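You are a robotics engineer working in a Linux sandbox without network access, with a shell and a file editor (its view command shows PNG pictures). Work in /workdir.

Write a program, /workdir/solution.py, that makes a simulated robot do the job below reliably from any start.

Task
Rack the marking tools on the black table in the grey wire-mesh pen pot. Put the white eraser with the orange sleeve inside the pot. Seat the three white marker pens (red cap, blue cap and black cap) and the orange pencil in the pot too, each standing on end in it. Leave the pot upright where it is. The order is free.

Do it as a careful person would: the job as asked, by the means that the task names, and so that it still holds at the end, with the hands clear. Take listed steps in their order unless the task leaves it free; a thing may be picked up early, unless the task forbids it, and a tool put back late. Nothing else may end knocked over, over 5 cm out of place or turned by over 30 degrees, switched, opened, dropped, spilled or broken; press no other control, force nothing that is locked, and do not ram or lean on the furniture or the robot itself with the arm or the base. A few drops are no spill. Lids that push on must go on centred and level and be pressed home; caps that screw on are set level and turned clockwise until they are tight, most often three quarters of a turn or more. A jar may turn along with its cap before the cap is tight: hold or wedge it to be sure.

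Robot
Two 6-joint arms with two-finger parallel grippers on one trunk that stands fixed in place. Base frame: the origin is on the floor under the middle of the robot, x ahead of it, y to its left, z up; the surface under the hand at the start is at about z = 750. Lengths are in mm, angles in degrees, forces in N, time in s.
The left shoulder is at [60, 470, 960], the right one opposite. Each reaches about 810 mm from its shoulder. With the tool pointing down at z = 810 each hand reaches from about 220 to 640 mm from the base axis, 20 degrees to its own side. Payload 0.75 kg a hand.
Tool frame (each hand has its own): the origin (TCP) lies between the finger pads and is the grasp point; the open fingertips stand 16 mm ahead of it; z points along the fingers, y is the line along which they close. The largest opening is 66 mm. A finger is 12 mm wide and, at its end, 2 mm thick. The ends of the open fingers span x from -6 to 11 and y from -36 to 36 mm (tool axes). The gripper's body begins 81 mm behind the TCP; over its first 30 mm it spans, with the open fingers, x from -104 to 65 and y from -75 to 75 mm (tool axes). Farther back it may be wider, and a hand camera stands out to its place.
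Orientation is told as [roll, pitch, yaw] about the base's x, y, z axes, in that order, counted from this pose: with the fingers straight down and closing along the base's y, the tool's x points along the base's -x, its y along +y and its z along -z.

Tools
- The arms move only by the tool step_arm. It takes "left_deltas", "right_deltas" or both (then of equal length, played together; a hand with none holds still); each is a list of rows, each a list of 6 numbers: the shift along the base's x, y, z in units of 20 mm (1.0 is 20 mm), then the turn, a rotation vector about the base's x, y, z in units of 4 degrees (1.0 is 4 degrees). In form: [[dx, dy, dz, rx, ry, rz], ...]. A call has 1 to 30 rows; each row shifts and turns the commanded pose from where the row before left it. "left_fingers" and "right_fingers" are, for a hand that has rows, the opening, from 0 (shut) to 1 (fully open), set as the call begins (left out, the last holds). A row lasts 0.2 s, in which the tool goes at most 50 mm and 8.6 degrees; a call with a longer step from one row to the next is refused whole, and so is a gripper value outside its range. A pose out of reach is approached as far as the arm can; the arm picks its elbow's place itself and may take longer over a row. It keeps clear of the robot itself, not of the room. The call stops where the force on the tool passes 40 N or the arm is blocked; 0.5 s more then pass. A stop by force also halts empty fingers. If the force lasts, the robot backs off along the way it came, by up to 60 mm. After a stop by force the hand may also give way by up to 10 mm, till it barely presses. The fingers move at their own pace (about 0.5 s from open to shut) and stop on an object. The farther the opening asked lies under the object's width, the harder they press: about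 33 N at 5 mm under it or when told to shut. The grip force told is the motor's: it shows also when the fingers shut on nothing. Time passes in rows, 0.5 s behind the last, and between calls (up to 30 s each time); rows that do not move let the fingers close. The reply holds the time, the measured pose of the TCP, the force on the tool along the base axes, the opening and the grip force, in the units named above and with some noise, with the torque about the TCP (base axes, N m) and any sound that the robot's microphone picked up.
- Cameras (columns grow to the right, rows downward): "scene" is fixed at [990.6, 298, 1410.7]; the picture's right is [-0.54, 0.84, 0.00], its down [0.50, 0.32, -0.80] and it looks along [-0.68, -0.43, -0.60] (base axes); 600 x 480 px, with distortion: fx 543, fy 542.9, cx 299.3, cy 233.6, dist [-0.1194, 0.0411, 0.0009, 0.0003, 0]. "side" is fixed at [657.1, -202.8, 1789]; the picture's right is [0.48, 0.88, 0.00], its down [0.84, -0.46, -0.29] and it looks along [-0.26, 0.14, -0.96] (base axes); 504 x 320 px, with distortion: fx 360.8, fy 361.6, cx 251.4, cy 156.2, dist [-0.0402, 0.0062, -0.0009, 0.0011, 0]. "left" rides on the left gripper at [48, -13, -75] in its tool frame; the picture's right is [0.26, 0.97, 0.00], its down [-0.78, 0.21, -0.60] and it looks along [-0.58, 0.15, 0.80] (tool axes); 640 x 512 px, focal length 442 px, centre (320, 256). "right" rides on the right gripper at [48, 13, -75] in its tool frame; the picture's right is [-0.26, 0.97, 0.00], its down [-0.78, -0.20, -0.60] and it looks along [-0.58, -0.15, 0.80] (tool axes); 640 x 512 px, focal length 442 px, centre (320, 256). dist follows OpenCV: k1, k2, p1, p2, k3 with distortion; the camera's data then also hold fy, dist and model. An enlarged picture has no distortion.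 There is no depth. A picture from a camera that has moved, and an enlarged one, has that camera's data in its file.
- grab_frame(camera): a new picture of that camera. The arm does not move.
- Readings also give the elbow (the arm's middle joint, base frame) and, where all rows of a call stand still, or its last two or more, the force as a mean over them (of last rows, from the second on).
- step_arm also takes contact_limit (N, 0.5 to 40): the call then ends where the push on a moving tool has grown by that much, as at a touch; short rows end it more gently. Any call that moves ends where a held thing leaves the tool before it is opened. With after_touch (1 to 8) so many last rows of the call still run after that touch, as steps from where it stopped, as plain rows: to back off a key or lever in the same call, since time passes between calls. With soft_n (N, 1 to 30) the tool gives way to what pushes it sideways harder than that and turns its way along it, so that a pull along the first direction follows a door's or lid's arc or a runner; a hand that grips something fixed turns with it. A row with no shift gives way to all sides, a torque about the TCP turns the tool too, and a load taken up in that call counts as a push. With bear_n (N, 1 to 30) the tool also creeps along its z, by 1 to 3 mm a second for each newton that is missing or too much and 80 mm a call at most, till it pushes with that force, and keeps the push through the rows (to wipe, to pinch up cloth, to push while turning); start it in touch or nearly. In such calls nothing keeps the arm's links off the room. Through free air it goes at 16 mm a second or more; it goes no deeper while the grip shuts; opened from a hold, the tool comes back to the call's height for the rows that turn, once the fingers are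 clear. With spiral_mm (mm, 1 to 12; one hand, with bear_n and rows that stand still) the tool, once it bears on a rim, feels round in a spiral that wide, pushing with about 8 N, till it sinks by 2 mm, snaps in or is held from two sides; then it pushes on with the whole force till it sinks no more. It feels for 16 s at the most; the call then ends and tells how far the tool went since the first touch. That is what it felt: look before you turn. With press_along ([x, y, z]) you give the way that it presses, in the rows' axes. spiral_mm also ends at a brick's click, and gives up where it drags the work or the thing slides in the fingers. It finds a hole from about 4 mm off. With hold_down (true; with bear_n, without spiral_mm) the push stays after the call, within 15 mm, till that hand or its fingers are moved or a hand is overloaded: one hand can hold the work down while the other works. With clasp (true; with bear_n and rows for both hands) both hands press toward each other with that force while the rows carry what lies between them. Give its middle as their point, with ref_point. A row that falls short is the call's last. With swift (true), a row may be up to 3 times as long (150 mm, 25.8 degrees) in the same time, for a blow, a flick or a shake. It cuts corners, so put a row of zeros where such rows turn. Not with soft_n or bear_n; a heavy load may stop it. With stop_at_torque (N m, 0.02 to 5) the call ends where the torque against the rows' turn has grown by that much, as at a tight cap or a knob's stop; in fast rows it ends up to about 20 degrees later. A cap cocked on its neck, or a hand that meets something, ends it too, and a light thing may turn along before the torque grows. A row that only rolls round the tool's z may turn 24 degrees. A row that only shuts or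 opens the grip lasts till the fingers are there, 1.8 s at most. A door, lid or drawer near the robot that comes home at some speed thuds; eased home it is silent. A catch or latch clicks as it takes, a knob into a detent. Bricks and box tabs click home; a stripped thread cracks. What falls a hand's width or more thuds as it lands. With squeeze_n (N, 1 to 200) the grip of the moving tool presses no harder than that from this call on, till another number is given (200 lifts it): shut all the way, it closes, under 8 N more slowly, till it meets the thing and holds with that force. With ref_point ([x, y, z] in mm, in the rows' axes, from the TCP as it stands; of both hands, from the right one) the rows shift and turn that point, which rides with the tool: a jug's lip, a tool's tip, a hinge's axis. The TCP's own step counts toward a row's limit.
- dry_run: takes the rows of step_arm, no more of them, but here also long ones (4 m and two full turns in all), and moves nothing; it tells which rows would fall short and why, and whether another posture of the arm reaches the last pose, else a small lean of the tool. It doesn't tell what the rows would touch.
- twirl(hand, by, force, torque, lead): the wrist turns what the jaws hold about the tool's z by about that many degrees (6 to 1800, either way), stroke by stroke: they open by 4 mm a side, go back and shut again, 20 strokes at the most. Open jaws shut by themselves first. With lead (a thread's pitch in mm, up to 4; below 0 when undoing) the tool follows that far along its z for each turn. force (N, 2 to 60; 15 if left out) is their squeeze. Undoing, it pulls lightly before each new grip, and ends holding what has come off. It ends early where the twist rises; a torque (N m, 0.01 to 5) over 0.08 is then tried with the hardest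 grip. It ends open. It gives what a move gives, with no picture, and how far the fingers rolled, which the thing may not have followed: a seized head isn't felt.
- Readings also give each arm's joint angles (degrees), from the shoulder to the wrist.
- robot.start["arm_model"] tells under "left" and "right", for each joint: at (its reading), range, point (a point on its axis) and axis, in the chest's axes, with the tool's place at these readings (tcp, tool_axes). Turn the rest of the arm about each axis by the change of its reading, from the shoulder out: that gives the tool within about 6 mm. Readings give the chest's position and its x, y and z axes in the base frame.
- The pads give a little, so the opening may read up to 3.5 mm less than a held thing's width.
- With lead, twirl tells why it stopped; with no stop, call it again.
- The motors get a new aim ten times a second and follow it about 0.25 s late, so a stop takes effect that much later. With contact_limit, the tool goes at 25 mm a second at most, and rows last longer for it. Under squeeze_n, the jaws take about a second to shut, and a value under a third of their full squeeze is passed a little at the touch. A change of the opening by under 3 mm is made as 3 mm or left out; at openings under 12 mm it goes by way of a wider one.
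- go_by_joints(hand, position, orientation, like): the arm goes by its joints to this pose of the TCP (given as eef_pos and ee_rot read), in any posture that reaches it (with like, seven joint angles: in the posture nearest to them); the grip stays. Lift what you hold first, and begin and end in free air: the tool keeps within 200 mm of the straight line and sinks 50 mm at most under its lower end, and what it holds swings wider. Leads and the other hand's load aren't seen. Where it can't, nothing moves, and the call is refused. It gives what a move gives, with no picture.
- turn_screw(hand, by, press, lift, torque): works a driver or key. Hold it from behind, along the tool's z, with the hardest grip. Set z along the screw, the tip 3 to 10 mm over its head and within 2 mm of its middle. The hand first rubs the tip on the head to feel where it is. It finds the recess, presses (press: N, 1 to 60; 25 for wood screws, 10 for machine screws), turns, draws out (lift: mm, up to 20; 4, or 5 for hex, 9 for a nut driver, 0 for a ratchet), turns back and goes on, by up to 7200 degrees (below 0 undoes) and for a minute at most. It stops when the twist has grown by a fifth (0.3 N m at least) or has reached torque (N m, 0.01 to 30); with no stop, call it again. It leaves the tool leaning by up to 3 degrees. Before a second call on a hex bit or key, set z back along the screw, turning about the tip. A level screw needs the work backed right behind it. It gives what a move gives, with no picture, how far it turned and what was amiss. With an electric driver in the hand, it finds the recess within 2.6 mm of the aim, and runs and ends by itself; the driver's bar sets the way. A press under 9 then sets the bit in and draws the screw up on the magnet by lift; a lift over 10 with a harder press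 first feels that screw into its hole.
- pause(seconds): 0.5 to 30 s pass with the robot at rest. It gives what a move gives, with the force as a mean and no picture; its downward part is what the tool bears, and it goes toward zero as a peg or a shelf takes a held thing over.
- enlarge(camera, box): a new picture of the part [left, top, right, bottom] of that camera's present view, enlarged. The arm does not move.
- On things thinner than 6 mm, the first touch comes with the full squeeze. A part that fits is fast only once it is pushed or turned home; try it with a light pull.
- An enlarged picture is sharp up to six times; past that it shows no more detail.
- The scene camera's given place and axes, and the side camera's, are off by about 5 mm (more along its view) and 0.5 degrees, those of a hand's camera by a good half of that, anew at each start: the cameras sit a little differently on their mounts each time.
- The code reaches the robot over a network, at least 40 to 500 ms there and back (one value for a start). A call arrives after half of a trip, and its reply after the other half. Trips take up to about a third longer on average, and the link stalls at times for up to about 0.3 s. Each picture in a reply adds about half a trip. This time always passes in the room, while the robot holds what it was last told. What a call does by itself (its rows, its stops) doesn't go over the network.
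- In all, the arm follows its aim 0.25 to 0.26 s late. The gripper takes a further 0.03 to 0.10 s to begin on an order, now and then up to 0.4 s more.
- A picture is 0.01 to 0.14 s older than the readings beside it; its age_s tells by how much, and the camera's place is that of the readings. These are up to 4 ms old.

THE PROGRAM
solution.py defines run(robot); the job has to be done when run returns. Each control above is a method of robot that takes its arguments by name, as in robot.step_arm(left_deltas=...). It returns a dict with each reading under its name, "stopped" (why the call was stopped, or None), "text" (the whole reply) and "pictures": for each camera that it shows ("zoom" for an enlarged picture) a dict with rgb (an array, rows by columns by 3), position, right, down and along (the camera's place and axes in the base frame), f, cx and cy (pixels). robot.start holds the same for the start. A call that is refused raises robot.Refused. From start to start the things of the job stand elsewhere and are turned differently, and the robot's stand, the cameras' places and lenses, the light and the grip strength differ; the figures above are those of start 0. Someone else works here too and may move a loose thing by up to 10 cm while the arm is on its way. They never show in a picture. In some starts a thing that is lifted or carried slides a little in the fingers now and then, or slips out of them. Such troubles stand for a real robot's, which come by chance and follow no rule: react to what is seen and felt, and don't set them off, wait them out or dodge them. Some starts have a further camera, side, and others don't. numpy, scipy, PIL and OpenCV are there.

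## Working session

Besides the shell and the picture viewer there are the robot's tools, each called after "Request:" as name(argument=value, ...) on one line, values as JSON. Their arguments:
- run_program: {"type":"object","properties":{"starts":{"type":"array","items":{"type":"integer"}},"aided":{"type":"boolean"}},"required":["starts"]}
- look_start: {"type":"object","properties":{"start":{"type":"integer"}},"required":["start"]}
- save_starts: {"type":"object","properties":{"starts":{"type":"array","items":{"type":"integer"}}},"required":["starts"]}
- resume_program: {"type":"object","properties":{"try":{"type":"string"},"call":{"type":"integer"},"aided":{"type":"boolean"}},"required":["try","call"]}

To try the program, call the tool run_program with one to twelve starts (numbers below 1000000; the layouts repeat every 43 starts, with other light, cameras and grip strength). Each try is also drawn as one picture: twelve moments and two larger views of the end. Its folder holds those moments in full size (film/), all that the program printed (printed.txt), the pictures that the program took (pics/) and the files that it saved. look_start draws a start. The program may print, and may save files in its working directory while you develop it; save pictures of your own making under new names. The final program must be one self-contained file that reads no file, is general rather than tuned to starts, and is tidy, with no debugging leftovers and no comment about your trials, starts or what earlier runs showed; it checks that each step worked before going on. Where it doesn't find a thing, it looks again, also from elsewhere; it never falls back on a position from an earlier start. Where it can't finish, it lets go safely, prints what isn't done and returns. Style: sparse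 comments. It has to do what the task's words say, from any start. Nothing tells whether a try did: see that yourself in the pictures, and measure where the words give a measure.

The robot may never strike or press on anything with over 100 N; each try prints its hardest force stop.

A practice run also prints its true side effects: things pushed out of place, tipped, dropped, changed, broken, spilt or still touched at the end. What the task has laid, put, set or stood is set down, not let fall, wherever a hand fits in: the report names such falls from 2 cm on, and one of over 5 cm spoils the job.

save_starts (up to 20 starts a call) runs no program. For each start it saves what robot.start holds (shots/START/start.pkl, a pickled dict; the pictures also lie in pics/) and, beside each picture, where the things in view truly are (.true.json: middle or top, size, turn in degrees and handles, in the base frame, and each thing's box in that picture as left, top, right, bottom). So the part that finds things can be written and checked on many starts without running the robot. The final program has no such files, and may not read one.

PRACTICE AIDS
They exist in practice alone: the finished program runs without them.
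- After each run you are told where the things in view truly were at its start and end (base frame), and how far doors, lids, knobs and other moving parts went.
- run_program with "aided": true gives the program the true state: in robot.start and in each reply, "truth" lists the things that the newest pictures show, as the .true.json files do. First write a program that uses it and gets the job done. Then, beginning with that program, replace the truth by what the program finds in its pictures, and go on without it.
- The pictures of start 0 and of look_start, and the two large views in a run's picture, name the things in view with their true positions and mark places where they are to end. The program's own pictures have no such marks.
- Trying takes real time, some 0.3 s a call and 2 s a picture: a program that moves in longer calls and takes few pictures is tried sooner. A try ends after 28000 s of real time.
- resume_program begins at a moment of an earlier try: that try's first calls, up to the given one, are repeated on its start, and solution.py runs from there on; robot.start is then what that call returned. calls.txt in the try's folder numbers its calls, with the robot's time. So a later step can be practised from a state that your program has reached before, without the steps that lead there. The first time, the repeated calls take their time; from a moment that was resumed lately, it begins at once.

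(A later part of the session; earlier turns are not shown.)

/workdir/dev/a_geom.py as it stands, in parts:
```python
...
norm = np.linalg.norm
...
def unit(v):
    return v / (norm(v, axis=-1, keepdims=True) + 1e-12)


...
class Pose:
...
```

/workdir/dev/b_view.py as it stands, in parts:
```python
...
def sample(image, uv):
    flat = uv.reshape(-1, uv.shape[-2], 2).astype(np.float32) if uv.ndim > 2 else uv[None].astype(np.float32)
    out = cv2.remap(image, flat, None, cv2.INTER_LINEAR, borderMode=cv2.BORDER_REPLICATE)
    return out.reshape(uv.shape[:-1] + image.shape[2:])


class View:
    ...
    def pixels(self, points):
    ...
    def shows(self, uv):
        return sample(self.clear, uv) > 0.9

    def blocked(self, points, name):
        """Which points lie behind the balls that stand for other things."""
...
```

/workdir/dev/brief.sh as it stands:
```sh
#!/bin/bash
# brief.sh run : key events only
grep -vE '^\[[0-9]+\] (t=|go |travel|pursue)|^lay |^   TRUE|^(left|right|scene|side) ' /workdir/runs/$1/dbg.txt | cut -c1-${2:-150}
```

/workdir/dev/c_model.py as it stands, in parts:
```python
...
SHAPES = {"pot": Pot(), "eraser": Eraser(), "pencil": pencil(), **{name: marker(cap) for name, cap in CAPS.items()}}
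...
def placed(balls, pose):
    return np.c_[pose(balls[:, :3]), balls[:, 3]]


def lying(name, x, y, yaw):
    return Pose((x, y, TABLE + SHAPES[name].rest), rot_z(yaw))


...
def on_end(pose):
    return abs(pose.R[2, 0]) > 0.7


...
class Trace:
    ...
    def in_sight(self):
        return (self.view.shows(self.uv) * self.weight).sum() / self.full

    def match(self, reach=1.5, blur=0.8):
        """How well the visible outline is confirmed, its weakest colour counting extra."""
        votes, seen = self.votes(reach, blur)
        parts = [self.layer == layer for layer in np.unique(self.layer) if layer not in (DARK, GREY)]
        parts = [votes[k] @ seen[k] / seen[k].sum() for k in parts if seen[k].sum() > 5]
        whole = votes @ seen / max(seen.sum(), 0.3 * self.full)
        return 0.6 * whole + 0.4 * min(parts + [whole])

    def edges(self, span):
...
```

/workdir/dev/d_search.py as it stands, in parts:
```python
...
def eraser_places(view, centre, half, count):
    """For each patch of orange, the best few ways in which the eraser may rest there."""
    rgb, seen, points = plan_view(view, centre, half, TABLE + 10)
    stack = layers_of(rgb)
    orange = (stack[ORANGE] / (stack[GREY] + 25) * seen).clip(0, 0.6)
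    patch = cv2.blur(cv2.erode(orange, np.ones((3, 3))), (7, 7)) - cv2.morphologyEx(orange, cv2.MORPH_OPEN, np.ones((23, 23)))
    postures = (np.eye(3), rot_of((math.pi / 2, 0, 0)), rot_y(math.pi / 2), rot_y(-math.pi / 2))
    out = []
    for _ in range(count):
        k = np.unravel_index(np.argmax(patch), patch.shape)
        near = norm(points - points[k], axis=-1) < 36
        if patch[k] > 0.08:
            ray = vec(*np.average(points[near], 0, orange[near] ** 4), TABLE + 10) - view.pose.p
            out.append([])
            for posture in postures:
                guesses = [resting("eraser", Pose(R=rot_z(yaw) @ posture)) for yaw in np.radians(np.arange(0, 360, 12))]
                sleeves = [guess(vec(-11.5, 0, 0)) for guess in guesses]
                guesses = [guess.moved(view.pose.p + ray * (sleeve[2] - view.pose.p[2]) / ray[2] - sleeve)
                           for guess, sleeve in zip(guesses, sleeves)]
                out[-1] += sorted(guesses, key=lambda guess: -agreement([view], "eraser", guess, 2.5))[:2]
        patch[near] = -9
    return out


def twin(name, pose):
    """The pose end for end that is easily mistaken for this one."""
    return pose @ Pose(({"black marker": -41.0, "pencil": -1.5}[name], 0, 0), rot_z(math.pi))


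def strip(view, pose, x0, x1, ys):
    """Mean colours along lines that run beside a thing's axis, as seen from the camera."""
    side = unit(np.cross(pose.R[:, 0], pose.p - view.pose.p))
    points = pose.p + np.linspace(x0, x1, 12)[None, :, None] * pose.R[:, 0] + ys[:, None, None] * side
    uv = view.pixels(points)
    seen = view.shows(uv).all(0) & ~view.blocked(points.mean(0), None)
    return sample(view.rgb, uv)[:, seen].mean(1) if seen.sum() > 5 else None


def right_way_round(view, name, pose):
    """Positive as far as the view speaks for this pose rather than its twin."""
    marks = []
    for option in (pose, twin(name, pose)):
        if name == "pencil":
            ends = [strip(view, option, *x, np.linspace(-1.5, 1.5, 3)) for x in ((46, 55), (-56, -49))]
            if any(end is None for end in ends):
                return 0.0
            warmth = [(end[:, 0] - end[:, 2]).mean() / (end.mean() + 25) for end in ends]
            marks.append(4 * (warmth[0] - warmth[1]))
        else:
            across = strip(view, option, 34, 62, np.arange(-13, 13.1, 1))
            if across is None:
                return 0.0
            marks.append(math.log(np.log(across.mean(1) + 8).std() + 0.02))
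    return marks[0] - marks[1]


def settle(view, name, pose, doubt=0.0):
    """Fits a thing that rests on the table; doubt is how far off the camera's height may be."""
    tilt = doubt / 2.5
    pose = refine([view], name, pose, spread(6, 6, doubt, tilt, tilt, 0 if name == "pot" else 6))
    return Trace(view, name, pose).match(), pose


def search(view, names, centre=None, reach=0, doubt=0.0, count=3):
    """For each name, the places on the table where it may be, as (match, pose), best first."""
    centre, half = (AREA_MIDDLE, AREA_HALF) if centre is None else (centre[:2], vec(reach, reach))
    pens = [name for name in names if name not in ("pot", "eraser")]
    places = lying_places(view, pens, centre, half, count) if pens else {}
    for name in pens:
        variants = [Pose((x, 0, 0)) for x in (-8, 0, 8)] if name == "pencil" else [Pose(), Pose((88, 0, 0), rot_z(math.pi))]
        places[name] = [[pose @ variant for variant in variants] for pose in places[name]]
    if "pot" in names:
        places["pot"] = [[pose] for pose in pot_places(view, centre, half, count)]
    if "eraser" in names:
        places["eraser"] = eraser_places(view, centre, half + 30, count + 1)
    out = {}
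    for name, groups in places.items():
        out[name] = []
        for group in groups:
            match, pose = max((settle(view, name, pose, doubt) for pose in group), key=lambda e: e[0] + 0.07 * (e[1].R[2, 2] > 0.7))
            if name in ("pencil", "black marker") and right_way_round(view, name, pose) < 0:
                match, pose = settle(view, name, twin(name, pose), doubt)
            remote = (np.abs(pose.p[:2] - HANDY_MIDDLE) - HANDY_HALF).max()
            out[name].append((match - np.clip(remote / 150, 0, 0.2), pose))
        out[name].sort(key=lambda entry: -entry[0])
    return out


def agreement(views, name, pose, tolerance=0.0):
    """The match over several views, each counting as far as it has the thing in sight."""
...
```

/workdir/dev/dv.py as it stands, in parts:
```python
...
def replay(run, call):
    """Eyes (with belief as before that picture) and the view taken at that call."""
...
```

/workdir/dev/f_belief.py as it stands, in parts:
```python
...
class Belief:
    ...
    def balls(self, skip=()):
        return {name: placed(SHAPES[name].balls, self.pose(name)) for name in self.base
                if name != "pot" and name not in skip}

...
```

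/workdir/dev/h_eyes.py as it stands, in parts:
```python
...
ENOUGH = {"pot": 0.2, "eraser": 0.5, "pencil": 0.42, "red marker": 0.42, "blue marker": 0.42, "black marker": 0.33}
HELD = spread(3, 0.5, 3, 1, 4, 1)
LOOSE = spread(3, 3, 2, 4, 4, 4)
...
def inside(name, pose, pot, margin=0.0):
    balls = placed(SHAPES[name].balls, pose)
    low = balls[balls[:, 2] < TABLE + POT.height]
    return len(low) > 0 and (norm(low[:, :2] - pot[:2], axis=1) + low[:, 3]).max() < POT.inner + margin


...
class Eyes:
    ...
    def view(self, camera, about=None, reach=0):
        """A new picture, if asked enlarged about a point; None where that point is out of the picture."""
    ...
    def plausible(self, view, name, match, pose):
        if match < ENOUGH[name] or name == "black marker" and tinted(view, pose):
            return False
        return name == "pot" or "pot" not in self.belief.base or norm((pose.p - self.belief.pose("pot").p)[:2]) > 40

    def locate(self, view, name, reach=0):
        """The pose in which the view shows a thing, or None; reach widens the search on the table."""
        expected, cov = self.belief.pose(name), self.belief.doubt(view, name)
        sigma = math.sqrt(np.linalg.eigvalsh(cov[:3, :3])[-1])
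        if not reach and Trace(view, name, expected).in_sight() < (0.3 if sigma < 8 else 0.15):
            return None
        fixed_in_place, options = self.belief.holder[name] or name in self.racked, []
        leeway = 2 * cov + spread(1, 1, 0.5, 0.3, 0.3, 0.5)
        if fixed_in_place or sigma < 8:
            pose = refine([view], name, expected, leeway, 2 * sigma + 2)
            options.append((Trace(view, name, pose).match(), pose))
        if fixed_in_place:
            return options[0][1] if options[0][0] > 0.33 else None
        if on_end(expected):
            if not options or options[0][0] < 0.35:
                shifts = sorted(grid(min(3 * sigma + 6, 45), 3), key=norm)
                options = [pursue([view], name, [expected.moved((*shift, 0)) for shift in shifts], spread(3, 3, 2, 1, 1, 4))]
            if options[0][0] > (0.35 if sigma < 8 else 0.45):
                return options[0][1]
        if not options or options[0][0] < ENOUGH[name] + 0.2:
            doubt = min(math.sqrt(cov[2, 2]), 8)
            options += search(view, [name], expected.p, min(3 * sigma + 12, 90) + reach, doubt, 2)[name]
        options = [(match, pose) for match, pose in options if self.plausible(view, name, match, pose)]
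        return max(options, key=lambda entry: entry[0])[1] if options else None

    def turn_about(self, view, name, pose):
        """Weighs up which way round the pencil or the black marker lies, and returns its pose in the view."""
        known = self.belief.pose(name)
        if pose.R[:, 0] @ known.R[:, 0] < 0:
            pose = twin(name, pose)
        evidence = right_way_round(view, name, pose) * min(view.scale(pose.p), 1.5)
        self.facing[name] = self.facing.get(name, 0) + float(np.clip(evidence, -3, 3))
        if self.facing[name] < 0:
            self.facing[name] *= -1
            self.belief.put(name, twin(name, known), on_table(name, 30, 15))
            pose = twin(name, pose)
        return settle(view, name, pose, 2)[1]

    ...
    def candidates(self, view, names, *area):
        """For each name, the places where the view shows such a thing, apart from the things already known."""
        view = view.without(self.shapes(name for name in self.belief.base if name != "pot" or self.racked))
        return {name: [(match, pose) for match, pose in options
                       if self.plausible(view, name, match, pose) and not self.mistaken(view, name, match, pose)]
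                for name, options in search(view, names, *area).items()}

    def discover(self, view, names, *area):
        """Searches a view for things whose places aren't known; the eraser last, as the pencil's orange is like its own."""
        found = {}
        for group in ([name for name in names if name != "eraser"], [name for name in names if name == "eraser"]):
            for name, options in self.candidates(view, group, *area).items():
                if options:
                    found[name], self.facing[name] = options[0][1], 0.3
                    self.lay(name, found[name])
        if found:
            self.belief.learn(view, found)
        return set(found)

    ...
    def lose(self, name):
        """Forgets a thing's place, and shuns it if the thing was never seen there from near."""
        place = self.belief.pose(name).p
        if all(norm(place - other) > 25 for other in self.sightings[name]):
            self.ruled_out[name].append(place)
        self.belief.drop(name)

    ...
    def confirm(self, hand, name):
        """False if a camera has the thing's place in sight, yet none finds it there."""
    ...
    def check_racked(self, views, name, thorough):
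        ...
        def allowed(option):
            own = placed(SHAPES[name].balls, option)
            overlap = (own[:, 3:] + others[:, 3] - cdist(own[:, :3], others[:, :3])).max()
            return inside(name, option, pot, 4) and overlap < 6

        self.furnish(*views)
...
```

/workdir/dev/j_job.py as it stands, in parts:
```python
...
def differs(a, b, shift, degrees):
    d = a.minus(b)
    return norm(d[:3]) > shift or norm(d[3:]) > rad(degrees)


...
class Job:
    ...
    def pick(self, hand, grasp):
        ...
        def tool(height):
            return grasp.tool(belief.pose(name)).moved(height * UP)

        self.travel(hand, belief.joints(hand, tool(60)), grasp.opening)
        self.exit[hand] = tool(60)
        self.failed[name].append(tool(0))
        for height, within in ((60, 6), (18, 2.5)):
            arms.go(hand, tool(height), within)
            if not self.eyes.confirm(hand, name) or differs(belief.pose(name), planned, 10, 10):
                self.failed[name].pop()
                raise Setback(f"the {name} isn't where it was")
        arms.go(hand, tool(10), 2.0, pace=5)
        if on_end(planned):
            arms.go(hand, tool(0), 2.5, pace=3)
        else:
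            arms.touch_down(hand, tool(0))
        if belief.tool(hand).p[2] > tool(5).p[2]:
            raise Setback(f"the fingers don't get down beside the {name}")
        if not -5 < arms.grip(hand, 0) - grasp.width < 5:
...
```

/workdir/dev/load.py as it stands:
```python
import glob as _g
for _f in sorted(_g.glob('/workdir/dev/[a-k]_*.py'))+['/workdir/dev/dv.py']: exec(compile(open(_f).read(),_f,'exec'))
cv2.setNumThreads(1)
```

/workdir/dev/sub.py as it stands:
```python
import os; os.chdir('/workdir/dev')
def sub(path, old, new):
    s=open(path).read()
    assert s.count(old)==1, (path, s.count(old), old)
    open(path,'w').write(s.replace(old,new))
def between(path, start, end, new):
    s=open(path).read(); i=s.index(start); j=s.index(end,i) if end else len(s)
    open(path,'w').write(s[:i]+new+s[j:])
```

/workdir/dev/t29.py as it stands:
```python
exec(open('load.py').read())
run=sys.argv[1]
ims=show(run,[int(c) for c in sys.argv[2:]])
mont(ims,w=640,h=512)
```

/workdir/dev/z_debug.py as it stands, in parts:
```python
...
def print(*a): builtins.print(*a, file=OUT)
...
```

View /tmp/a.jpg

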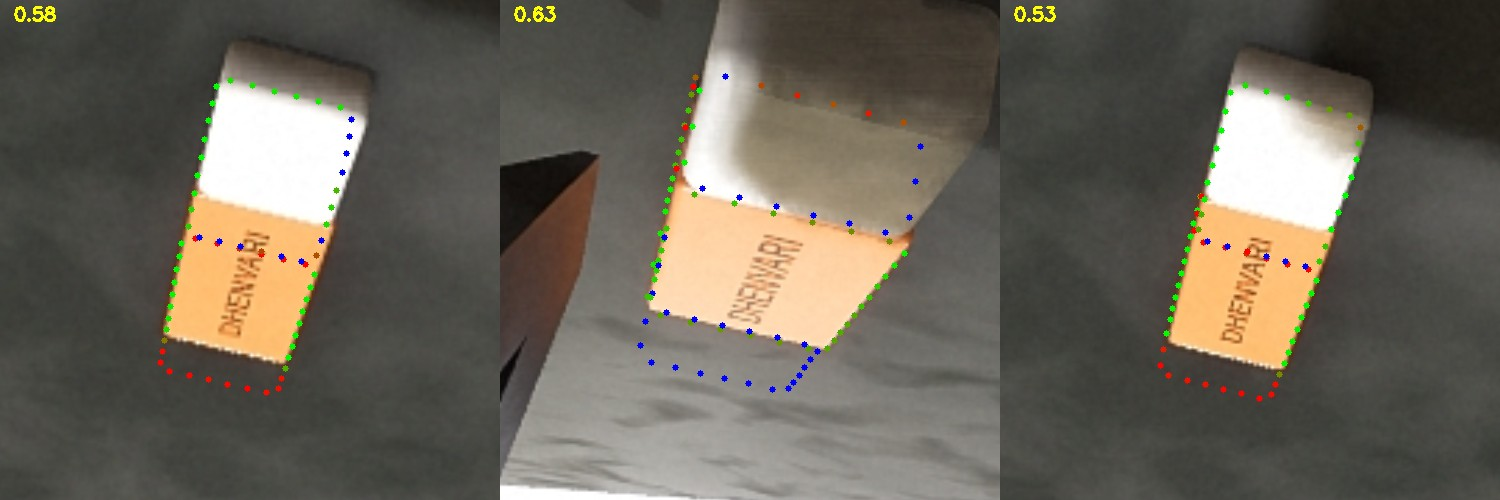

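```bash
cd /workdir/dev && python3 - <<'E'
from sub import *
# white on white is left out, but at a price
sub('c_model.py', '''        return 0.6 * whole + 0.4 * min(parts + [whole])
''', '''        told = seen.sum() / max(self.in_sight() * self.full, 1)
        return (0.6 * whole + 0.4 * min(parts + [whole])) * (0.65 + 0.35 * told)
''')
between('d_search.py', "def strip(", "def right_way_round", '''def strip(view, pose, x0, x1, ys, name=None):
    """Mean colours along lines beside a thing's axis, as seen from the camera; with its name, only where nothing is in front."""
    side = unit(np.cross(pose.R[:, 0], pose.p - view.pose.p))
    points = pose.p + np.linspace(x0, x1, 12)[None, :, None] * pose.R[:, 0] + ys[:, None, None] * side
    uv = view.pixels(points)
    seen = view.shows(uv).all(0) & (not name or ~view.blocked(points.mean(0), name))
    return sample(view.rgb, uv)[:, seen].mean(1) if seen.sum() > 5 else None


''')
sub('d_search.py', "np.linspace(-1.5, 1.5, 3)) for x", "np.linspace(-1.5, 1.5, 3), name) for x")
sub('d_search.py', "np.arange(-13, 13.1, 1))", "np.arange(-13, 13.1, 1), name)")
sub('d_search.py', "def search(view", '''def slide(view, name, pose, doubt=0.0):
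    """Like settle, but first moves a lying thing along its length, about which its long edges tell nothing."""
    best = settle(view, name, pose, doubt)
    if name == "pot" or on_end(pose):
        return best
    options = [best[1] @ Pose((x, 0, 0)) for x in range(-22, 23, 2) if abs(x) > 2]
    other = settle(view, name, max(options, key=lambda option: agreement([view], name, option, 1.2)), doubt)
    return other if other[0] > best[0] + 0.04 else best


def search(view''')
between('d_search.py', "            match, pose = max((settle(", "            remote = ", '''            pose = max((settle(view, name, pose, doubt) for pose in group), key=lambda e: e[0] + 0.07 * (e[1].R[2, 2] > 0.7))[1]
            match, pose = slide(view, name, pose, doubt)
            if name in ("pencil", "black marker") and right_way_round(view, name, pose) < 0:
                match, pose = settle(view, name, twin(name, pose), doubt)
''')
sub('d_search.py', "np.average(points[near], 0, orange[near] ** 4)", "np.average(points[near], 0, np.minimum(orange[near], 0.9 * patch[k]) ** 4)")
between('h_eyes.py', "        if not options or options[0][0] < ENOUGH", "    def turn_about", '''        if options and options[0][0] > ENOUGH[name] + 0.25:
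            return options[0][1]
        doubt = min(math.sqrt(cov[2, 2]), 8)
        if options:
            options = [(match + FAVOUR, pose) for match, pose in options]
            match, pose = slide(view, name, expected, doubt)
            options.append((match + FAVOUR / 2, pose))
        options += search(view, [name], expected.p, min(3 * sigma + 12, 90) + reach, doubt, 2)[name]
        options = [(match, pose) for match, pose in options if self.plausible(view, name, match, pose)]
        return max(options, key=lambda entry: entry[0])[1] if options else None

''')
sub('h_eyes.py', "HELD = spread", "FAVOUR = 0.12\nHELD = spread")
between('h_eyes.py', '        """Searches a view for things whose places', "            for name, options in self.candidates(view, group", '''        """Searches a view for things whose places aren't known; last for those that others are easily taken for."""
        found = {}
        for late in (False, True):
            group = [name for name in names if (name in ("eraser", "black marker")) == late]
''')
between('h_eyes.py', "        return name == \"pot\" or \"pot\" not in self.belief.base or", "    def locate", '''        if name == "pot":
            return True
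        own = placed(SHAPES[name].balls, pose)
        if any(np.mean(depths(own, balls) > 5) > 0.5 for balls in self.belief.balls([name]).values()):
            return False
        return "pot" not in self.belief.base or norm((pose.p - self.belief.pose("pot").p)[:2]) > 40

''')
sub('h_eyes.py', '''            own = placed(SHAPES[name].balls, option)
            overlap = (own[:, 3:] + others[:, 3] - cdist(own[:, :3], others[:, :3])).max()
            return inside(name, option, pot, 4) and overlap < 6
''', '''            return inside(name, option, pot, 4) and depths(placed(SHAPES[name].balls, option), others).max() < 6
''')
sub('c_model.py', "def lying(name", '''def depths(balls, others):
    """How deep each of these balls lies in any of the others."""
    return (balls[:, 3:] + others[:, 3] - cdist(balls[:, :3], others[:, :3])).max(1)


def lying(name''')
sub('j_job.py', '''            if not self.eyes.confirm(hand, name) or differs(belief.pose(name), planned, 10, 10):
                self.failed[name].pop()
''', '''            seen = self.eyes.confirm(hand, name)
            if not seen or differs(belief.pose(name), planned, 10, 10):
                if not seen:
                    self.eyes.lose(name)
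''')
E
grep -n "def pick" -A22 j_job.py; cat > t30.py <<'E'
exec(open('load.py').read())
run='012_start14'
E,v=replay(run,76); good=E.belief.pose('eraser')
for c in (71,74,76,81,86,87):
    E,v=replay(run,c); t0=time.time()
    P=E.locate(v,'eraser'); print(c,P and (P.p-good.p, P.R[:,0]@good.R[:,0]), [(round(m,2),(P.p-good.p).round()) for m,P in search(v,['eraser'],good.p,20,1,2)['eraser']], time.time()-t0)
E,v=replay(run,3); E.discover(v,list(SHAPES)); print({n:E.belief.pose(n).p for n in E.belief.base})
E
python3 t30.py
```

```text
156:    def pick(self, hand, grasp):
157-        belief, arms, name = self.belief, self.arms, grasp.name
158-        planned = belief.pose(name)
159-
160-        def tool(height):
161-            return grasp.tool(belief.pose(name)).moved(height * UP)
162-
163-        self.travel(hand, belief.joints(hand, tool(60)), grasp.opening)
164-        self.exit[hand] = tool(60)
165-        self.failed[name].append(tool(0))
166-        for height, within in ((60, 6), (18, 2.5)):
167-            arms.go(hand, tool(height), within)
168-            seen = self.eyes.confirm(hand, name)
169-            if not seen or differs(belief.pose(name), planned, 10, 10):
170-                if not seen:
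171-                    self.eyes.lose(name)
172-                raise Setback(f"the {name} isn't where it was")
173-        arms.go(hand, tool(10), 2.0, pace=5)
174-        if on_end(planned):
175-            arms.go(hand, tool(0), 2.5, pace=3)
176-        else:
177-            arms.touch_down(hand, tool(0))
178-        if belief.tool(hand).p[2] > tool(5).p[2]:
71 (array([-3.7,  0.6,  2.3]), np.float64(0.9999959406674036)) [(np.float64(0.67), array([-2., -0.,  1.])), (np.float64(0.17), array([-34.,  20.,   0.]))] 0.47844886779785156
74 (array([0.2, 0.3, 1.2]), np.float64(0.999994587386195)) [(np.float64(0.82), array([1., 0., 1.]))] 0.13583898544311523
76 (array([-0.8, -0.1,  0. ]), np.float64(0.9999803374299233)) [(np.float64(0.55), array([ 19., -12.,   0.])), (np.float64(0.31), array([ 2., -1., -0.]))] 0.4552462100982666
81 (array([-2.1,  0.8,  1.6]), np.float64(0.9999874244744748)) [(np.float64(0.69), array([-2.,  1.,  1.])), (np.float64(0.05), array([-35.,  23.,  -0.]))] 0.4500234127044678
86 (array([-1.3,  0.9,  0.1]), np.float64(0.9999855748135656)) [(np.float64(0.88), array([-2.,  1.,  0.]))] 0.2527446746826172
87 (array([-0.7,  2.2, -0.2]), np.float64(0.9999818180892858)) [(np.float64(0.28), array([-5., 10.,  5.])), (np.float64(0.05), array([-42.,   5.,  -0.])), (np.float64(0.04), array([-27.,  26.,  -0.]))] 0.6480972766876221
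{'pencil': array([397.4,  28.2, 753.6]), 'red marker': array([610.9,  77.7, 759. ]), 'blue marker': array([453.2, 195.1, 759. ]), 'pot': array([510.8,  35.3, 750. ]), 'black marker': array([ 428.7, -251.2,  759. ]), 'eraser': array([ 433.6, -129.6,  756. ])}
```

```bash
cd /workdir/dev && ./brief.sh 012_start10 170 | head -90
```

```text
[1] jump left
[2] jump right
===== eraser
plan right cost 2.1 stand slant 48 tool [ 440. -373.  767.] az -7 cpu 18
the eraser isn't where it was
!!!!! RECOVER 28
===== eraser
plan right cost 2.4 stand slant 48 tool [ 436. -374.  767.] az -6 cpu 22
plan right cost 1.7 lay slant -90 tool [ 463. -439.  766.] az -6 cpu 23
[43] touch 0.2 Fz 12.3
[44] grip 0 -> 20.8 tool [ 464.1 -438.2  766.3] lowest 750.2
lower lay cost 1.7 foot [ 427.9 -381.8  756. ] top [ 472.1 -338.2  756. ] az -137
[61] grip 28 -> 27.8 tool [ 446.7 -366.8  766.8] lowest 750.5
===== eraser
plan right cost 1.6 stand slant 48 tool [ 432. -378.  767.] az 44 cpu 27
[76] touch 1.0 Fz 23.8
[77] STOP stopped in row 1 (right hand): the force on the tool passed its limit at 40 N (the readings are from after the stop); the commanded pose is now the measured one
[78] grip 0 -> 20.8 tool [ 432.3 -376.7  768.6] lowest 751.5
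[86] jump right
lower stand cost 1.4 foot [ 450. -360.  750.] top [ 450. -360.  812.] az -165
[96] grip 27 -> 26.9 tool [ 465.6 -354.9  812.1] lowest 797.7
===== eraser
plan right cost 1.0 pot slant -8 tool [ 451. -359.  819.] az -75 cpu 32
[109] grip 0 -> 10.6 tool [ 451.2 -360.1  819.4] lowest 802.4
[120] STOP stopped in row 10 (right hand): the held thing left the tool; the commanded pose is now the measured one
[120] TEXT ['heard: thud', 'stopped in row 10 (right hand): the held thing left the tool; the commanded pose is now the measured one']
the right arm stopped: stopped in row 10 (right hand): the held thing left the tool; the commanded pose is now the measured one
!!!!! RECOVER 120
===== eraser
[124] jump right
===== red marker
plan right cost 0.3 pot slant 66 tool [460. -40. 768.] az 63 cpu 39
[142] touch 1.0 Fz 11.7
[143] grip 0 -> 19.2 tool [456.6 -35.2 768.7] lowest 750.8
lower pot cost 0.0 foot [20.  10.   0.4] top [ 20.   10.  135.4] az -45
[163] grip 26 -> 25.9 tool [ 411.7 -174.3  873. ] lowest 863.7
===== blue marker
plan left cost 1.0 lay slant 90 tool [274.  71. 766.] az 46 cpu 48
[197] touch 0.9 Fz 13.1
[198] grip 0 -> 15.7 tool [272.1  71.4 766.7] lowest 750.7
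lower lay cost 0.5 foot [324.6  13.1 759. ] top [455.4  46.9 759. ] az -165
[213] grip 27 -> 26.6 tool [426.4  38.1 765.7] lowest 749.5
===== blue marker
plan right cost 0.1 pot slant 58 tool [337.  15. 768.] az 14 cpu 53
[233] touch 1.0 Fz 10.7
[234] grip 0 -> 19.2 tool [336.9  18.6 769. ] lowest 751.2
lower pot cost 0.0 foot [-12.5 -20.    0.6] top [-12.5 -20.  135.6] az -61
something is in the way of the blue marker
!!!!! RECOVER 258
===== blue marker
lower pot cost 0.0 foot [-22.5   2.5   0.1] top [-22.5   2.5 135.1] az -59
[280] grip 27 -> 27.8 tool [ 369.1 -196.4  865.5] lowest 852.5
===== black marker
plan right cost 0.5 pot slant 66 tool [ 296. -346.  768.] az -97 cpu 65
[298] touch 0.9 Fz 10.6
[299] grip 0 -> 19.2 tool [ 297.  -345.6  768.8] lowest 750.9
lower pot cost 0.0 foot [ 25.  -10.    0.4] top [ 25.  -10.  135.4] az 120
[317] grip 27 -> 27.2 tool [ 425.  -220.6  870.7] lowest 861.1
===== pencil
plan right cost 1.6 lay slant -90 tool [ 277. -153.  766.] az 111 cpu 71
[336] touch 0.4 Fz 13.5
[337] STOP stopped in row 1 (right hand): the force on the tool passed its limit at 40 N (the readings are from after the stop); the commanded pose is now the measured on
[338] grip 0 -> 6.7 tool [ 276.7 -152.6  766.5] lowest 750.5
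[345] jump right
lower lay cost 1.5 foot [346.4   1.9 753.6] top [ 313.6 -121.9  753.6] az -105
[353] grip 16 -> 15.7 tool [332.2 -54.2 766.1] lowest 750.0
===== pencil
plan left cost 1.2 pot slant 58 tool [342. -10. 768.] az -105 cpu 74
[372] touch 0.6 Fz 6.7
[373] grip 0 -> 6.7 tool [342.2 -11.4 768.5] lowest 750.7
lower pot cost 1.1 foot [30.   5.   0.5] top [ 16.7  28.  125.7] az -87
[403] grip 15 -> 16.0 tool [ 412.7 -161.   864.2] lowest 852.7
strays []
cpu 95 calls 413 pictures 142 attempts {'eraser': 5, 'pencil': 2, 'red marker': 1, 'blue marker': 3, 'black marker': 1}
```

```bash
cd /workdir/dev && awk '/^\[109\]/,/===== blue/' ../runs/012_start10/dbg.txt | cut -c1-220 | grep -v ': $'; awk '/^\[234\]/,/===== black/' ../runs/012_start10/dbg.txt | cut -c1-220| grep -v ': $'
```

```text
[109] grip 0 -> 10.6 tool [ 451.2 -360.1  819.4] lowest 802.4
[110] go [ 451. -360.  839.] miss 2.4 off [-1.3 -1.7 -1.6] w 10.6 F [-2.9, -1.0, -9.3]
[111] go [ 451. -359.  879.] miss 0.5 off [-0.1 -0.4 -0.6] w 10.6 F [-1.8, -2.1, -9.8]
[112] pursue n=271 score 0.70 era[-1.1  2.4  0.5] az140 el90 (T yaw-144 tilt89 z809) moved [-0.9  2.  -0.1] 0deg ri:0.67/0.7 sc:0.69/0.8 si:0.74/0.7
[112] t=220 right: era[-1.   2.   0.3] az-72 el90 (T yaw-144 tilt89 z809) m0.68
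[113] t=220 scene: bla[-2.2  3.5  0.1] m0.84; era[-1.   2.4  0.7] az-177 el90 (T yaw-144 tilt89 z809) m0.69; pen[0.5 2.3 0.5] m0.75; pot[-0.   2.  -0.3] m0.56
[114] t=220 side: bla[-2.1  3.5  0.1] m0.81; era[-1.   2.4  0.5] az-177 el90 (T yaw-144 tilt89 z809) m0.74; pot[ 0.1  2.  -0.3] m0.55
[116] travel right [ 33.  17.  90.  11.  72. -88.] err 0.3
[117] pursue n=271 score 0.60 era[-0.2  2.1 -0.9] az-49 el89 (T yaw-47 tilt90 z865) moved [ -0.5   2.2 -10.1] 1deg ri:0.59/0.8 sc:0.64/0.9 si:0.57/0.6
[117] t=233 right: blu[-0.3  3.   0.2] m0.69; era[ 0.2  1.8 -0.7] az-66 el88 (T yaw-47 tilt90 z865) m0.56; pen[0.6 2.2 0.5] m0.87; pot[ 0.1  1.9 -0.4] m0.44; red[1.5 0.7 0.1] m0.89
[118] t=233 scene: blu[-0.3  3.4  0.2] m0.74; era[ 0.2  2.1 -1. ] az-59 el89 (T yaw-47 tilt90 z865) m0.63; pen[0.6 2.2 0.5] m0.74; pot[ 0.1  2.  -0.4] m0.36
[119] t=233 side: bla[-2.   3.2  0.1] m0.66; era[ 0.2  1.9 -0.8] az-57 el89 (T yaw-47 tilt90 z865) m0.58; pen[0.5 2.1 0.5] m0.95; pot[-0.   1.9 -0.4] m0.51; red[1.4 1.  0.1] m0.96
[120] STOP stopped in row 10 (right hand): the held thing left the tool; the commanded pose is now the measured one
[120] TEXT ['heard: thud', 'stopped in row 10 (right hand): the held thing left the tool; the commanded pose is now the measured one']
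the right arm stopped: stopped in row 10 (right hand): the held thing left the tool; the commanded pose is now the measured one
!!!!! RECOVER 120
===== eraser
[124] jump right
[124] travel right [ -8. -26. 111.   0.  95.  -8.] err 0.6
[125] t=247 scene: bla[-2.1  3.2  0.1] m0.67; blu[-0.6  3.2  0.2] m0.85; pen[0.5 2.1 0.5] m0.81; pot[-1.   4.9 -0.4] m0.01; red[1.3 0.9 0.1] m0.95
[126] travel right [ 38. -10. 121.   3.  53.   0.] err 0.3
[127] t=251 right: pot[-0.9  4.8 -0.4] m0.36
[128] t=251 scene: pot[-0.9  4.8 -0.4] m-0.29
[129] t=251 side: pot[-0.9  4.8 -0.4] m-0.28
[127] pursue n=1 score -1.00 era[  2.1  -2.8 205.3] az-151 el82 (T yaw113 tilt90 z754) moved [0. 0. 0.] 0deg ri:-0.02/0.9 sc:-0.01/0.3 si:-0.01/1.0
[127] pursue n=1786 score 0.26 era[-0.7  5.1 -0.4] az-69 el1 (T yaw113 tilt90 z754) moved [  -2.8    7.9 -205.7] 92deg ri:0.33/1.0 sc:0.20/1.0 si:0.25/1.0
   TRUE eraser [  0.  -1. -34.] yaw 113.0 tilt 90 [754.0, 776.0]
   TRUE pen pot [401.0, -195.0, 799.0] yaw -89.0 tilt 0 [750.0, 848.0]
===== red marker
plan right cost 0.3 pot slant 66 tool [460. -40. 768.] az 63 cpu 39
[130] travel right [ 44.  39.  63.   6.  68. -18.] err 0.5
[131] t=258 right: red[1.2 1.  0.1] m0.85
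[132] travel right [ 43.  40.  78.  15.  39. -26.] err 0.3
[133] go [460. -40. 828.] miss 0.2 off [-0.2 -0.   0.1] w 33.9 F [-10.9, -7.9, 2.4]
[134] t=261 right: red[1.2 1.  0.1] m0.81
[135] go [460. -40. 786.] miss 1.7 off [-1.3  0.2 -1.9] w 33.9 F [-10.6, -12.5, 4.0]
[136] t=264 right: red[1.2 1.1 0.1] m0.78
[137] go [460. -40. 778.] miss 1.5 off [ 1.1  1.  -0. ] w 33.9 F [-14.6, -12.8, 3.6]
[142] touch 1.0 Fz 11.7
[143] grip 0 -> 19.2 tool [456.6 -35.2 768.7] lowest 750.8
[144] go [457. -35. 789.] miss 5.2 off [-0.5 -3.7 -5.7] w 18.9 F [-3.2, -1.6, -8.7]
[145] go [460. -40. 828.] miss 0.7 off [ 0.  -0.3 -0.9] w 18.9 F [-3.2, -1.2, -8.9]
[146] pursue n=361 score 0.86 red[ 1.8  1.7 -0.9] az-117 el0 (T yaw-117 tilt1 z808) moved [ 2.5 -0.7 -2.1] 1deg ri:0.77/0.9 sc:0.86/0.8 si:0.94/0.8
[146] t=276 right: red[1.  0.8 0.2] az-117 el0 (T yaw-117 tilt1 z808) m0.83
[147] t=276 scene: red[ 2.   1.2 -1. ] az-117 el0 (T yaw-117 tilt1 z808) m0.90
[148] t=276 side: pot[-1.1  4.8 -0.4] m-0.47; red[ 1.9  1.3 -1.1] az-117 el0 (T yaw-117 tilt1 z808) m0.94
[150] travel right [ 62.  27.  81. -59.  97. -66.] err 0.3
[151] pursue n=361 score 0.62 red[1.5 2.1 0.1] az79 el89 (T yaw59 tilt90 z903) moved [0.3 0.2 0.2] 1deg ri:0.46/0.9 sc:0.82/1.0 si:0.36/0.1
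[151] t=286 right: pot[-1.   4.8 -0.4] m0.33; red[ 0.5  4.2 -0.1] az62 el90 (T yaw59 tilt90 z903) m0.59
[152] t=286 scene: blu[-0.7  3.2  0.2] m0.72; pen[0.5 2.  0.5] m0.69; pot[-1.   4.8 -0.4] m-0.33; red[ 0.8  3.3 -1. ] az44 el90 (T yaw59 tilt90 z903) m0.85
lower pot cost 0.0 foot [20.  10.   0.4] top [ 20.   10.  135.4] az -45
[154] go [ 412. -174. 1017.] miss 1.7 off [0.9 1.3 0.7] w 18.9 F [-4.2, -2.9, 3.4]
[155] go [ 412. -174.  987.] miss 1.3 off [0.5 1.  0.3] w 18.9 F [0.8, 5.1, 5.6]
[156] t=291 right: pot[-1.   4.8 -0.4] m0.41; red[ 1.   3.9 -0.9] az-72 el90 (T yaw56 tilt90 z866) m0.61
[157] go [ 412. -174.  956.] miss 1.7 off [-0.1 -0.6 -1.4] w 18.9 F [1.1, 4.5, 5.1]
[158] go [ 412. -174.  921.] miss 0.8 off [-0.2 -0.2 -0.1] w 18.9 F [3.3, 5.3, 4.8]
[159] t=295 right: pot[-1.   4.7 -0.4] m0.31; red[ 0.2  4.9 -1.2] az-9 el90 (T yaw50 tilt90 z799) m0.66
[161] go [ 412. -174.  888.] miss 1.1 off [ 0.1 -0.3 -1.4] w 18.9 F [-1.4, -0.5, -7.7]
[162] go [ 412. -174.  874.] miss 0.8 off [-0.3 -0.4  1. ] w 18.9 F [-0.9, -1.0, 5.6]
[163] grip 26 -> 25.9 tool [ 411.7 -174.3  873. ] lowest 863.7
[164] go [ 412. -174.  898.] miss 2.3 off [-0.5 -1.4 -2.8] w 25.9 F [-0.4, -2.9, -9.0]
[165] go [ 412. -174. 1025.] miss 1.4 off [ 0.4 -1.2 -0.9] w 25.9 F [-2.1, -1.5, -7.8]
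[167] travel right [ 38. -10. 121.   3.  53.  -0.] err 0.2
[168] t=316 right: pot[-0.4  3.5 -0.4] m0.45
[169] t=316 scene: pot[ 0.5  2.  -0.5] m0.50
[170] t=316 side: pot[ 0.3  1.9 -0.5] m0.55
[168] pursue n=1 score 0.40 era[ 1.1  3.3 -0.7] az-67 el2 (T yaw113 tilt90 z754) moved [ 1.8 -1.8 -0.2] 2deg ri:0.42/1.0 sc:0.25/0.7 si:0.52/1.0
[168] pursue n=1392 score 0.40 era[ 1.1  3.3 -0.7] az-67 el2 (T yaw113 tilt90 z754) moved [ 1.8 -1.8 -0.2] 2deg ri:0.42/1.0 sc:0.25/0.7 si:0.52/1.0
[168] pursue n=1 score 0.60 red[1.7 2.5 0.1] az-106 el89 (T yaw-42 tilt90 z754) moved [-1.  -4.8  0.1] 1deg ri:0.67/0.9 sc:0.58/1.0 si:0.56/1.0
[168] pursue n=1180 score 0.60 red[1.7 2.5 0.1] az-106 el89 (T yaw-42 tilt90 z754) moved [-1.  -4.8  0.1] 1deg ri:0.67/0.9 sc:0.58/1.0 si:0.56/1.0
   TRUE eraser [  0.  -1. -34.] yaw 113.0 tilt 90 [754.0, 776.0]
   TRUE pen pot [401.0, -195.0, 799.0] yaw -89.0 tilt 0 [750.0, 848.0]
   TRUE marker pen [16.  7. 22.] yaw -42.0 tilt 90 [754.0, 889.0]
===== blue marker
[234] grip 0 -> 19.2 tool [336.9  18.6 769. ] lowest 751.2
[235] go [337.  19. 789.] miss 4.3 off [-1.6 -2.5 -5.1] w 18.9 F [7.7, 17.9, -10.2]
[236] go [338.  15. 828.] miss 1.8 off [-0.5 -1.5 -1.3] w 18.9 F [-1.8, -3.3, -9.9]
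[237] pursue n=361 score 0.66 blu[ 0.9  0.7 -1. ] moved [ 1.1 -3.6 -2.6] 2deg ri:0.42/0.9 sc:0.80/0.9 si:0.88/0.3
[237] t=474 right: blu[-4.2  0.8  1.8] m0.68
[238] t=474 scene: blu[ 0.6  0.4 -0.8] m0.82
[239] t=474 side: blu[ 0.7  0.4 -0.7] m0.88; pot[-0.1  1.9 -0.6] m0.47
[241] travel right [ 59.  25.  79. -47. 106. -62.] err 0.4
[242] pursue n=361 score 0.50 blu[ 0.7  2.6 -1.3] az89 el89 (T yaw86 tilt91 z905) moved [ 0.2  0.4 -1. ] 1deg ri:0.21/0.9 sc:0.79/1.0 si:0.00/0.0
[242] t=485 right: bla[-2.   2.9  0. ] m0.80; blu[0.9 2.2 0.9] az97 el89 (T yaw86 tilt91 z905) m0.46; pot[-0.1  1.9 -0.6] m0.28
[243] t=485 scene: blu[ 1.5  2.5 -0.7] az93 el89 (T yaw86 tilt91 z905) m0.81; pen[-0.   1.7  0.6] m0.75; pot[-0.1  1.9 -0.6] m0.54
[244] t=485 side: pen[-0.   1.7  0.6] m0.95
lower pot cost 0.0 foot [-12.5 -20.    0.6] top [-12.5 -20.  135.6] az -61
[245] go [ 383. -206. 1019.] miss 1.4 off [ 0.1  0.6 -2. ] w 18.9 F [5.2, 10.4, 2.5]
[246] go [ 383. -206.  989.] miss 0.6 off [-0.1 -0.6  0. ] w 18.9 F [2.4, 4.1, 5.8]
[247] t=489 right: bla[-2.   2.9  0. ] m0.85; blu[ 1.4  2.7 -0.2] az-3 el89 (T yaw14 tilt90 z866) m0.35; pot[-0.1  1.9 -0.6] m0.21
[251] go [ 383. -205.  958.] miss 1.6 off [-0.7  0.3 -1.8] w 18.2 F [0.3, -1.5, -8.9]
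[252] go [ 383. -205.  923.] miss 1.3 off [-0.8 -0.8 -0.2] w 18.2 F [0.8, 2.9, 5.3]
[253] t=499 right: bla[-2.1  2.9  0. ] m0.78
[254] pursue n=361 score 0.60 blu[ 1.5  2.4 -0.5] az115 el82 (T yaw116 tilt98 z807) moved [ 1.5 -3.7  9.6] 8deg ri:0.66/0.6 sc:0.58/1.0 si:0.30/0.1
[254] t=499 right: bla[-2.1  2.9  0. ] m0.80; blu[1.  2.6 0.4] az114 el82 (T yaw116 tilt98 z807) m0.69
lay pot [ 395.4 -203.5  750. ]
[255] t=499 scene: blu[ 1.3  2.2 -0.5] az114 el82 (T yaw116 tilt98 z807) m0.59; pen[-0.   1.7  0.6] m0.73; pot[ 0.4  1.5 -0. ] m0.42
[258] go [ 384. -207.  881.] miss 6.4 off [ 3.  -0.3  7.3] w 17.3 F [2.7, 6.0, 22.7]
something is in the way of the blue marker
!!!!! RECOVER 258
[261] go [ 383. -206. 1027.] miss 1.0 off [-0.2 -0.4 -1.4] w 17.0 F [-0.4, -1.8, -9.4]
===== blue marker
[262] pursue n=406 score 0.56 blu[ 1.1  1.9 -0.7] az108 el80 (T yaw107 tilt99 z914) moved [-0.   0.1  1.8] 2deg ri:0.25/0.5 sc:0.83/0.9 si:0.00/0.0
[262] t=512 right: bla[-2.1  2.9  0.1] m0.82; blu[ 1.1  1.3 -0.4] az107 el81 (T yaw107 tilt99 z914) m0.52; pot[-0.7  1.5 -0.1] m0.28
[263] t=512 scene: bla[-2.1  2.9  0.1] m0.38; blu[ 1.4  1.8 -0.4] az107 el81 (T yaw107 tilt99 z914) m0.81; pen[-0.   1.8  0.6] m0.71; pot[-0.5  1.5 -0.1] m0.41
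[265] travel right [ 59.  21.  81. -39. 101. -59.] err 0.3
[266] pursue n=406 score 0.62 blu[2.4 1.7 0.3] az-155 el90 (T yaw-137 tilt90 z903) moved [ 0.2 -0.1 -0.3] 0deg ri:0.41/0.5 sc:0.81/0.9 si:0.00/0.0
[266] t=517 right: bla[-2.   3.   0.1] m0.80; blu[2.4 1.6 0.5] az-96 el90 (T yaw-137 tilt90 z903) m0.44; pot[-0.5  1.5 -0.1] m0.42
[267] t=517 scene: blu[2.5 1.7 0.4] az-130 el90 (T yaw-137 tilt90 z903) m0.81; pen[-0.   1.8  0.6] m0.67; pot[-0.5  1.5 -0.1] m0.46
[268] t=517 side: pen[-0.   1.8  0.6] m0.97
lower pot cost 0.0 foot [-22.5   2.5   0.1] top [-22.5   2.5 135.1] az -59
[269] go [ 369. -195. 1010.] miss 1.5 off [-0.6  0.6 -1.7] w 17.0 F [2.3, 4.1, 5.8]
[271] go [ 369. -195.  980.] miss 1.4 off [-0.8  0.  -1.4] w 17.0 F [-6.7, -11.6, -0.2]
[272] t=522 right: bla[-2.   3.   0.1] m0.86; blu[ 1.6  1.7 -0.1] az8 el90 (T yaw26 tilt90 z865) m0.53
[275] go [ 369. -195.  948.] miss 1.5 off [-0.7 -0.7  0.5] w 17.0 F [-0.5, -0.9, -9.3]
[276] go [ 369. -195.  913.] miss 1.1 off [-0.8  0.2  0.3] w 17.0 F [-0.1, 2.3, 4.4]
[277] t=529 right: bla[-2.   3.   0.1] m0.63; blu[ 1.4  2.5 -0.1] az70 el90 (T yaw108 tilt90 z799) m0.58
[278] go [ 369. -196.  880.] miss 0.8 off [ 0.7  0.3 -0.7] w 17.0 F [1.2, 5.2, 5.4]
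[279] go [ 369. -196.  866.] miss 1.4 off [-0.1 -1.   1.6] w 17.0 F [2.7, 4.7, 6.2]
[280] grip 27 -> 27.8 tool [ 369.1 -196.4  865.5] lowest 852.5
[281] go [ 369. -196.  891.] miss 1.3 off [-0.8 -0.1 -1.7] w 27.8 F [0.2, -3.4, -9.3]
[282] go [ 369. -195. 1018.] miss 0.5 off [ 0.2 -0.  -0.8] w 27.8 F [-0.7, -0.7, -9.6]
[283] travel right [ 37. -12. 123.   3.  53.  -1.] err 0.5
[284] t=547 right: pot[-0.9  2.3 -0.1] m0.43
[285] t=547 scene: pot[-0.3  1.8 -0.2] m0.43
[286] t=547 side: pot[-0.7  1.8 -0.4] m0.56
[284] pursue n=1 score 0.27 era[ 2.4  4.1 -1.6] az-70 el3 (T yaw114 tilt90 z754) moved [-1.2 -2.9 -0.9] 3deg ri:0.33/0.7 sc:0.20/0.7 si:0.29/0.6
[284] pursue n=1038 score 0.27 era[ 2.4  4.1 -1.6] az-70 el3 (T yaw114 tilt90 z754) moved [-1.2 -2.9 -0.9] 3deg ri:0.33/0.7 sc:0.20/0.7 si:0.29/0.6
[284] pursue n=1 score 0.08 red[12.8 18.1  5.6] az-42 el88 (T yaw-105 tilt79 z751) moved [-0.3  1.  -0.5] 2deg ri:0.09/0.8 sc:0.06/1.0 si:0.09/1.0
[284] pursue n=818 score 0.67 red[0.4 2.7 0.5] az-106 el60 (T yaw-105 tilt79 z751) moved [-12.8 -14.4  -5.6] 29deg ri:0.55/0.7 sc:0.75/1.0 si:0.71/0.8
[284] pursue n=1 score 0.52 blu[0.4 2.6 0.3] az123 el90 (T yaw-81 tilt90 z754) moved [-1.4 -2.4 -0.2] 0deg ri:0.46/1.0 sc:0.52/0.7 si:0.59/1.0
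[284] pursue n=544 score 0.52 blu[0.4 2.6 0.3] az123 el90 (T yaw-81 tilt90 z754) moved [-1.4 -2.4 -0.2] 0deg ri:0.46/1.0 sc:0.52/0.7 si:0.59/1.0
   TRUE eraser [ -3.  -5. -34.] yaw 114.0 tilt 90 [754.0, 776.0]
   TRUE pen pot [396.0, -205.0, 799.0] yaw -87.0 tilt 0 [750.0, 848.0]
   TRUE marker pen [ 4. -8. 16.] yaw -105.0 tilt 79 [751.0, 880.0]
   TRUE marker pen [-25.  -2.  22.] yaw -81.0 tilt 90 [754.0, 889.0]
===== black marker
```

View /workdir/runs/012_start10/film.png

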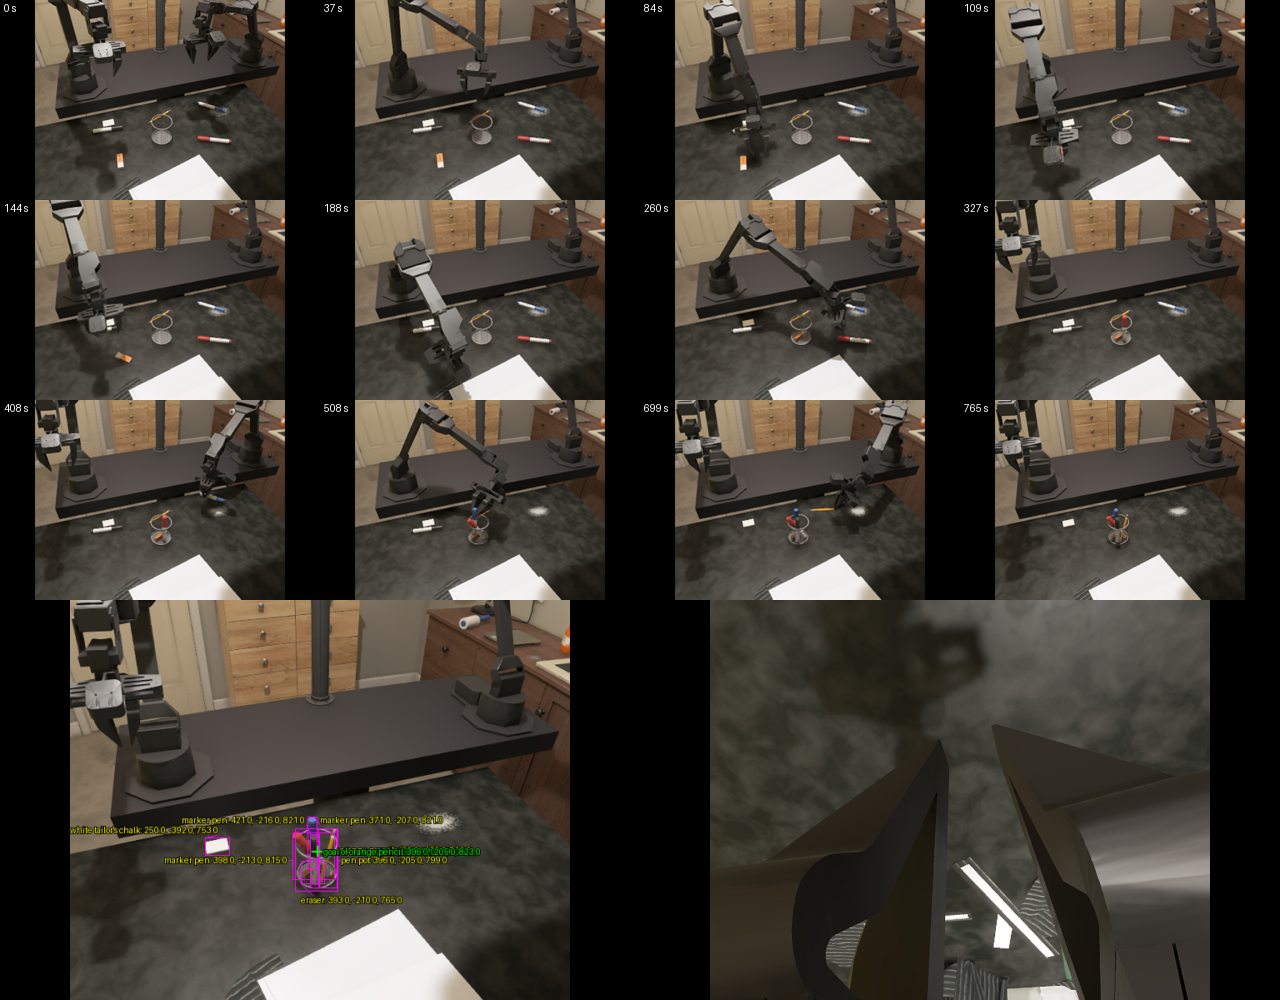

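```bash
cd /workdir/dev && python3 t29.py 012_start10 239 242 243 247 253 255
```

```text
(no output)
```

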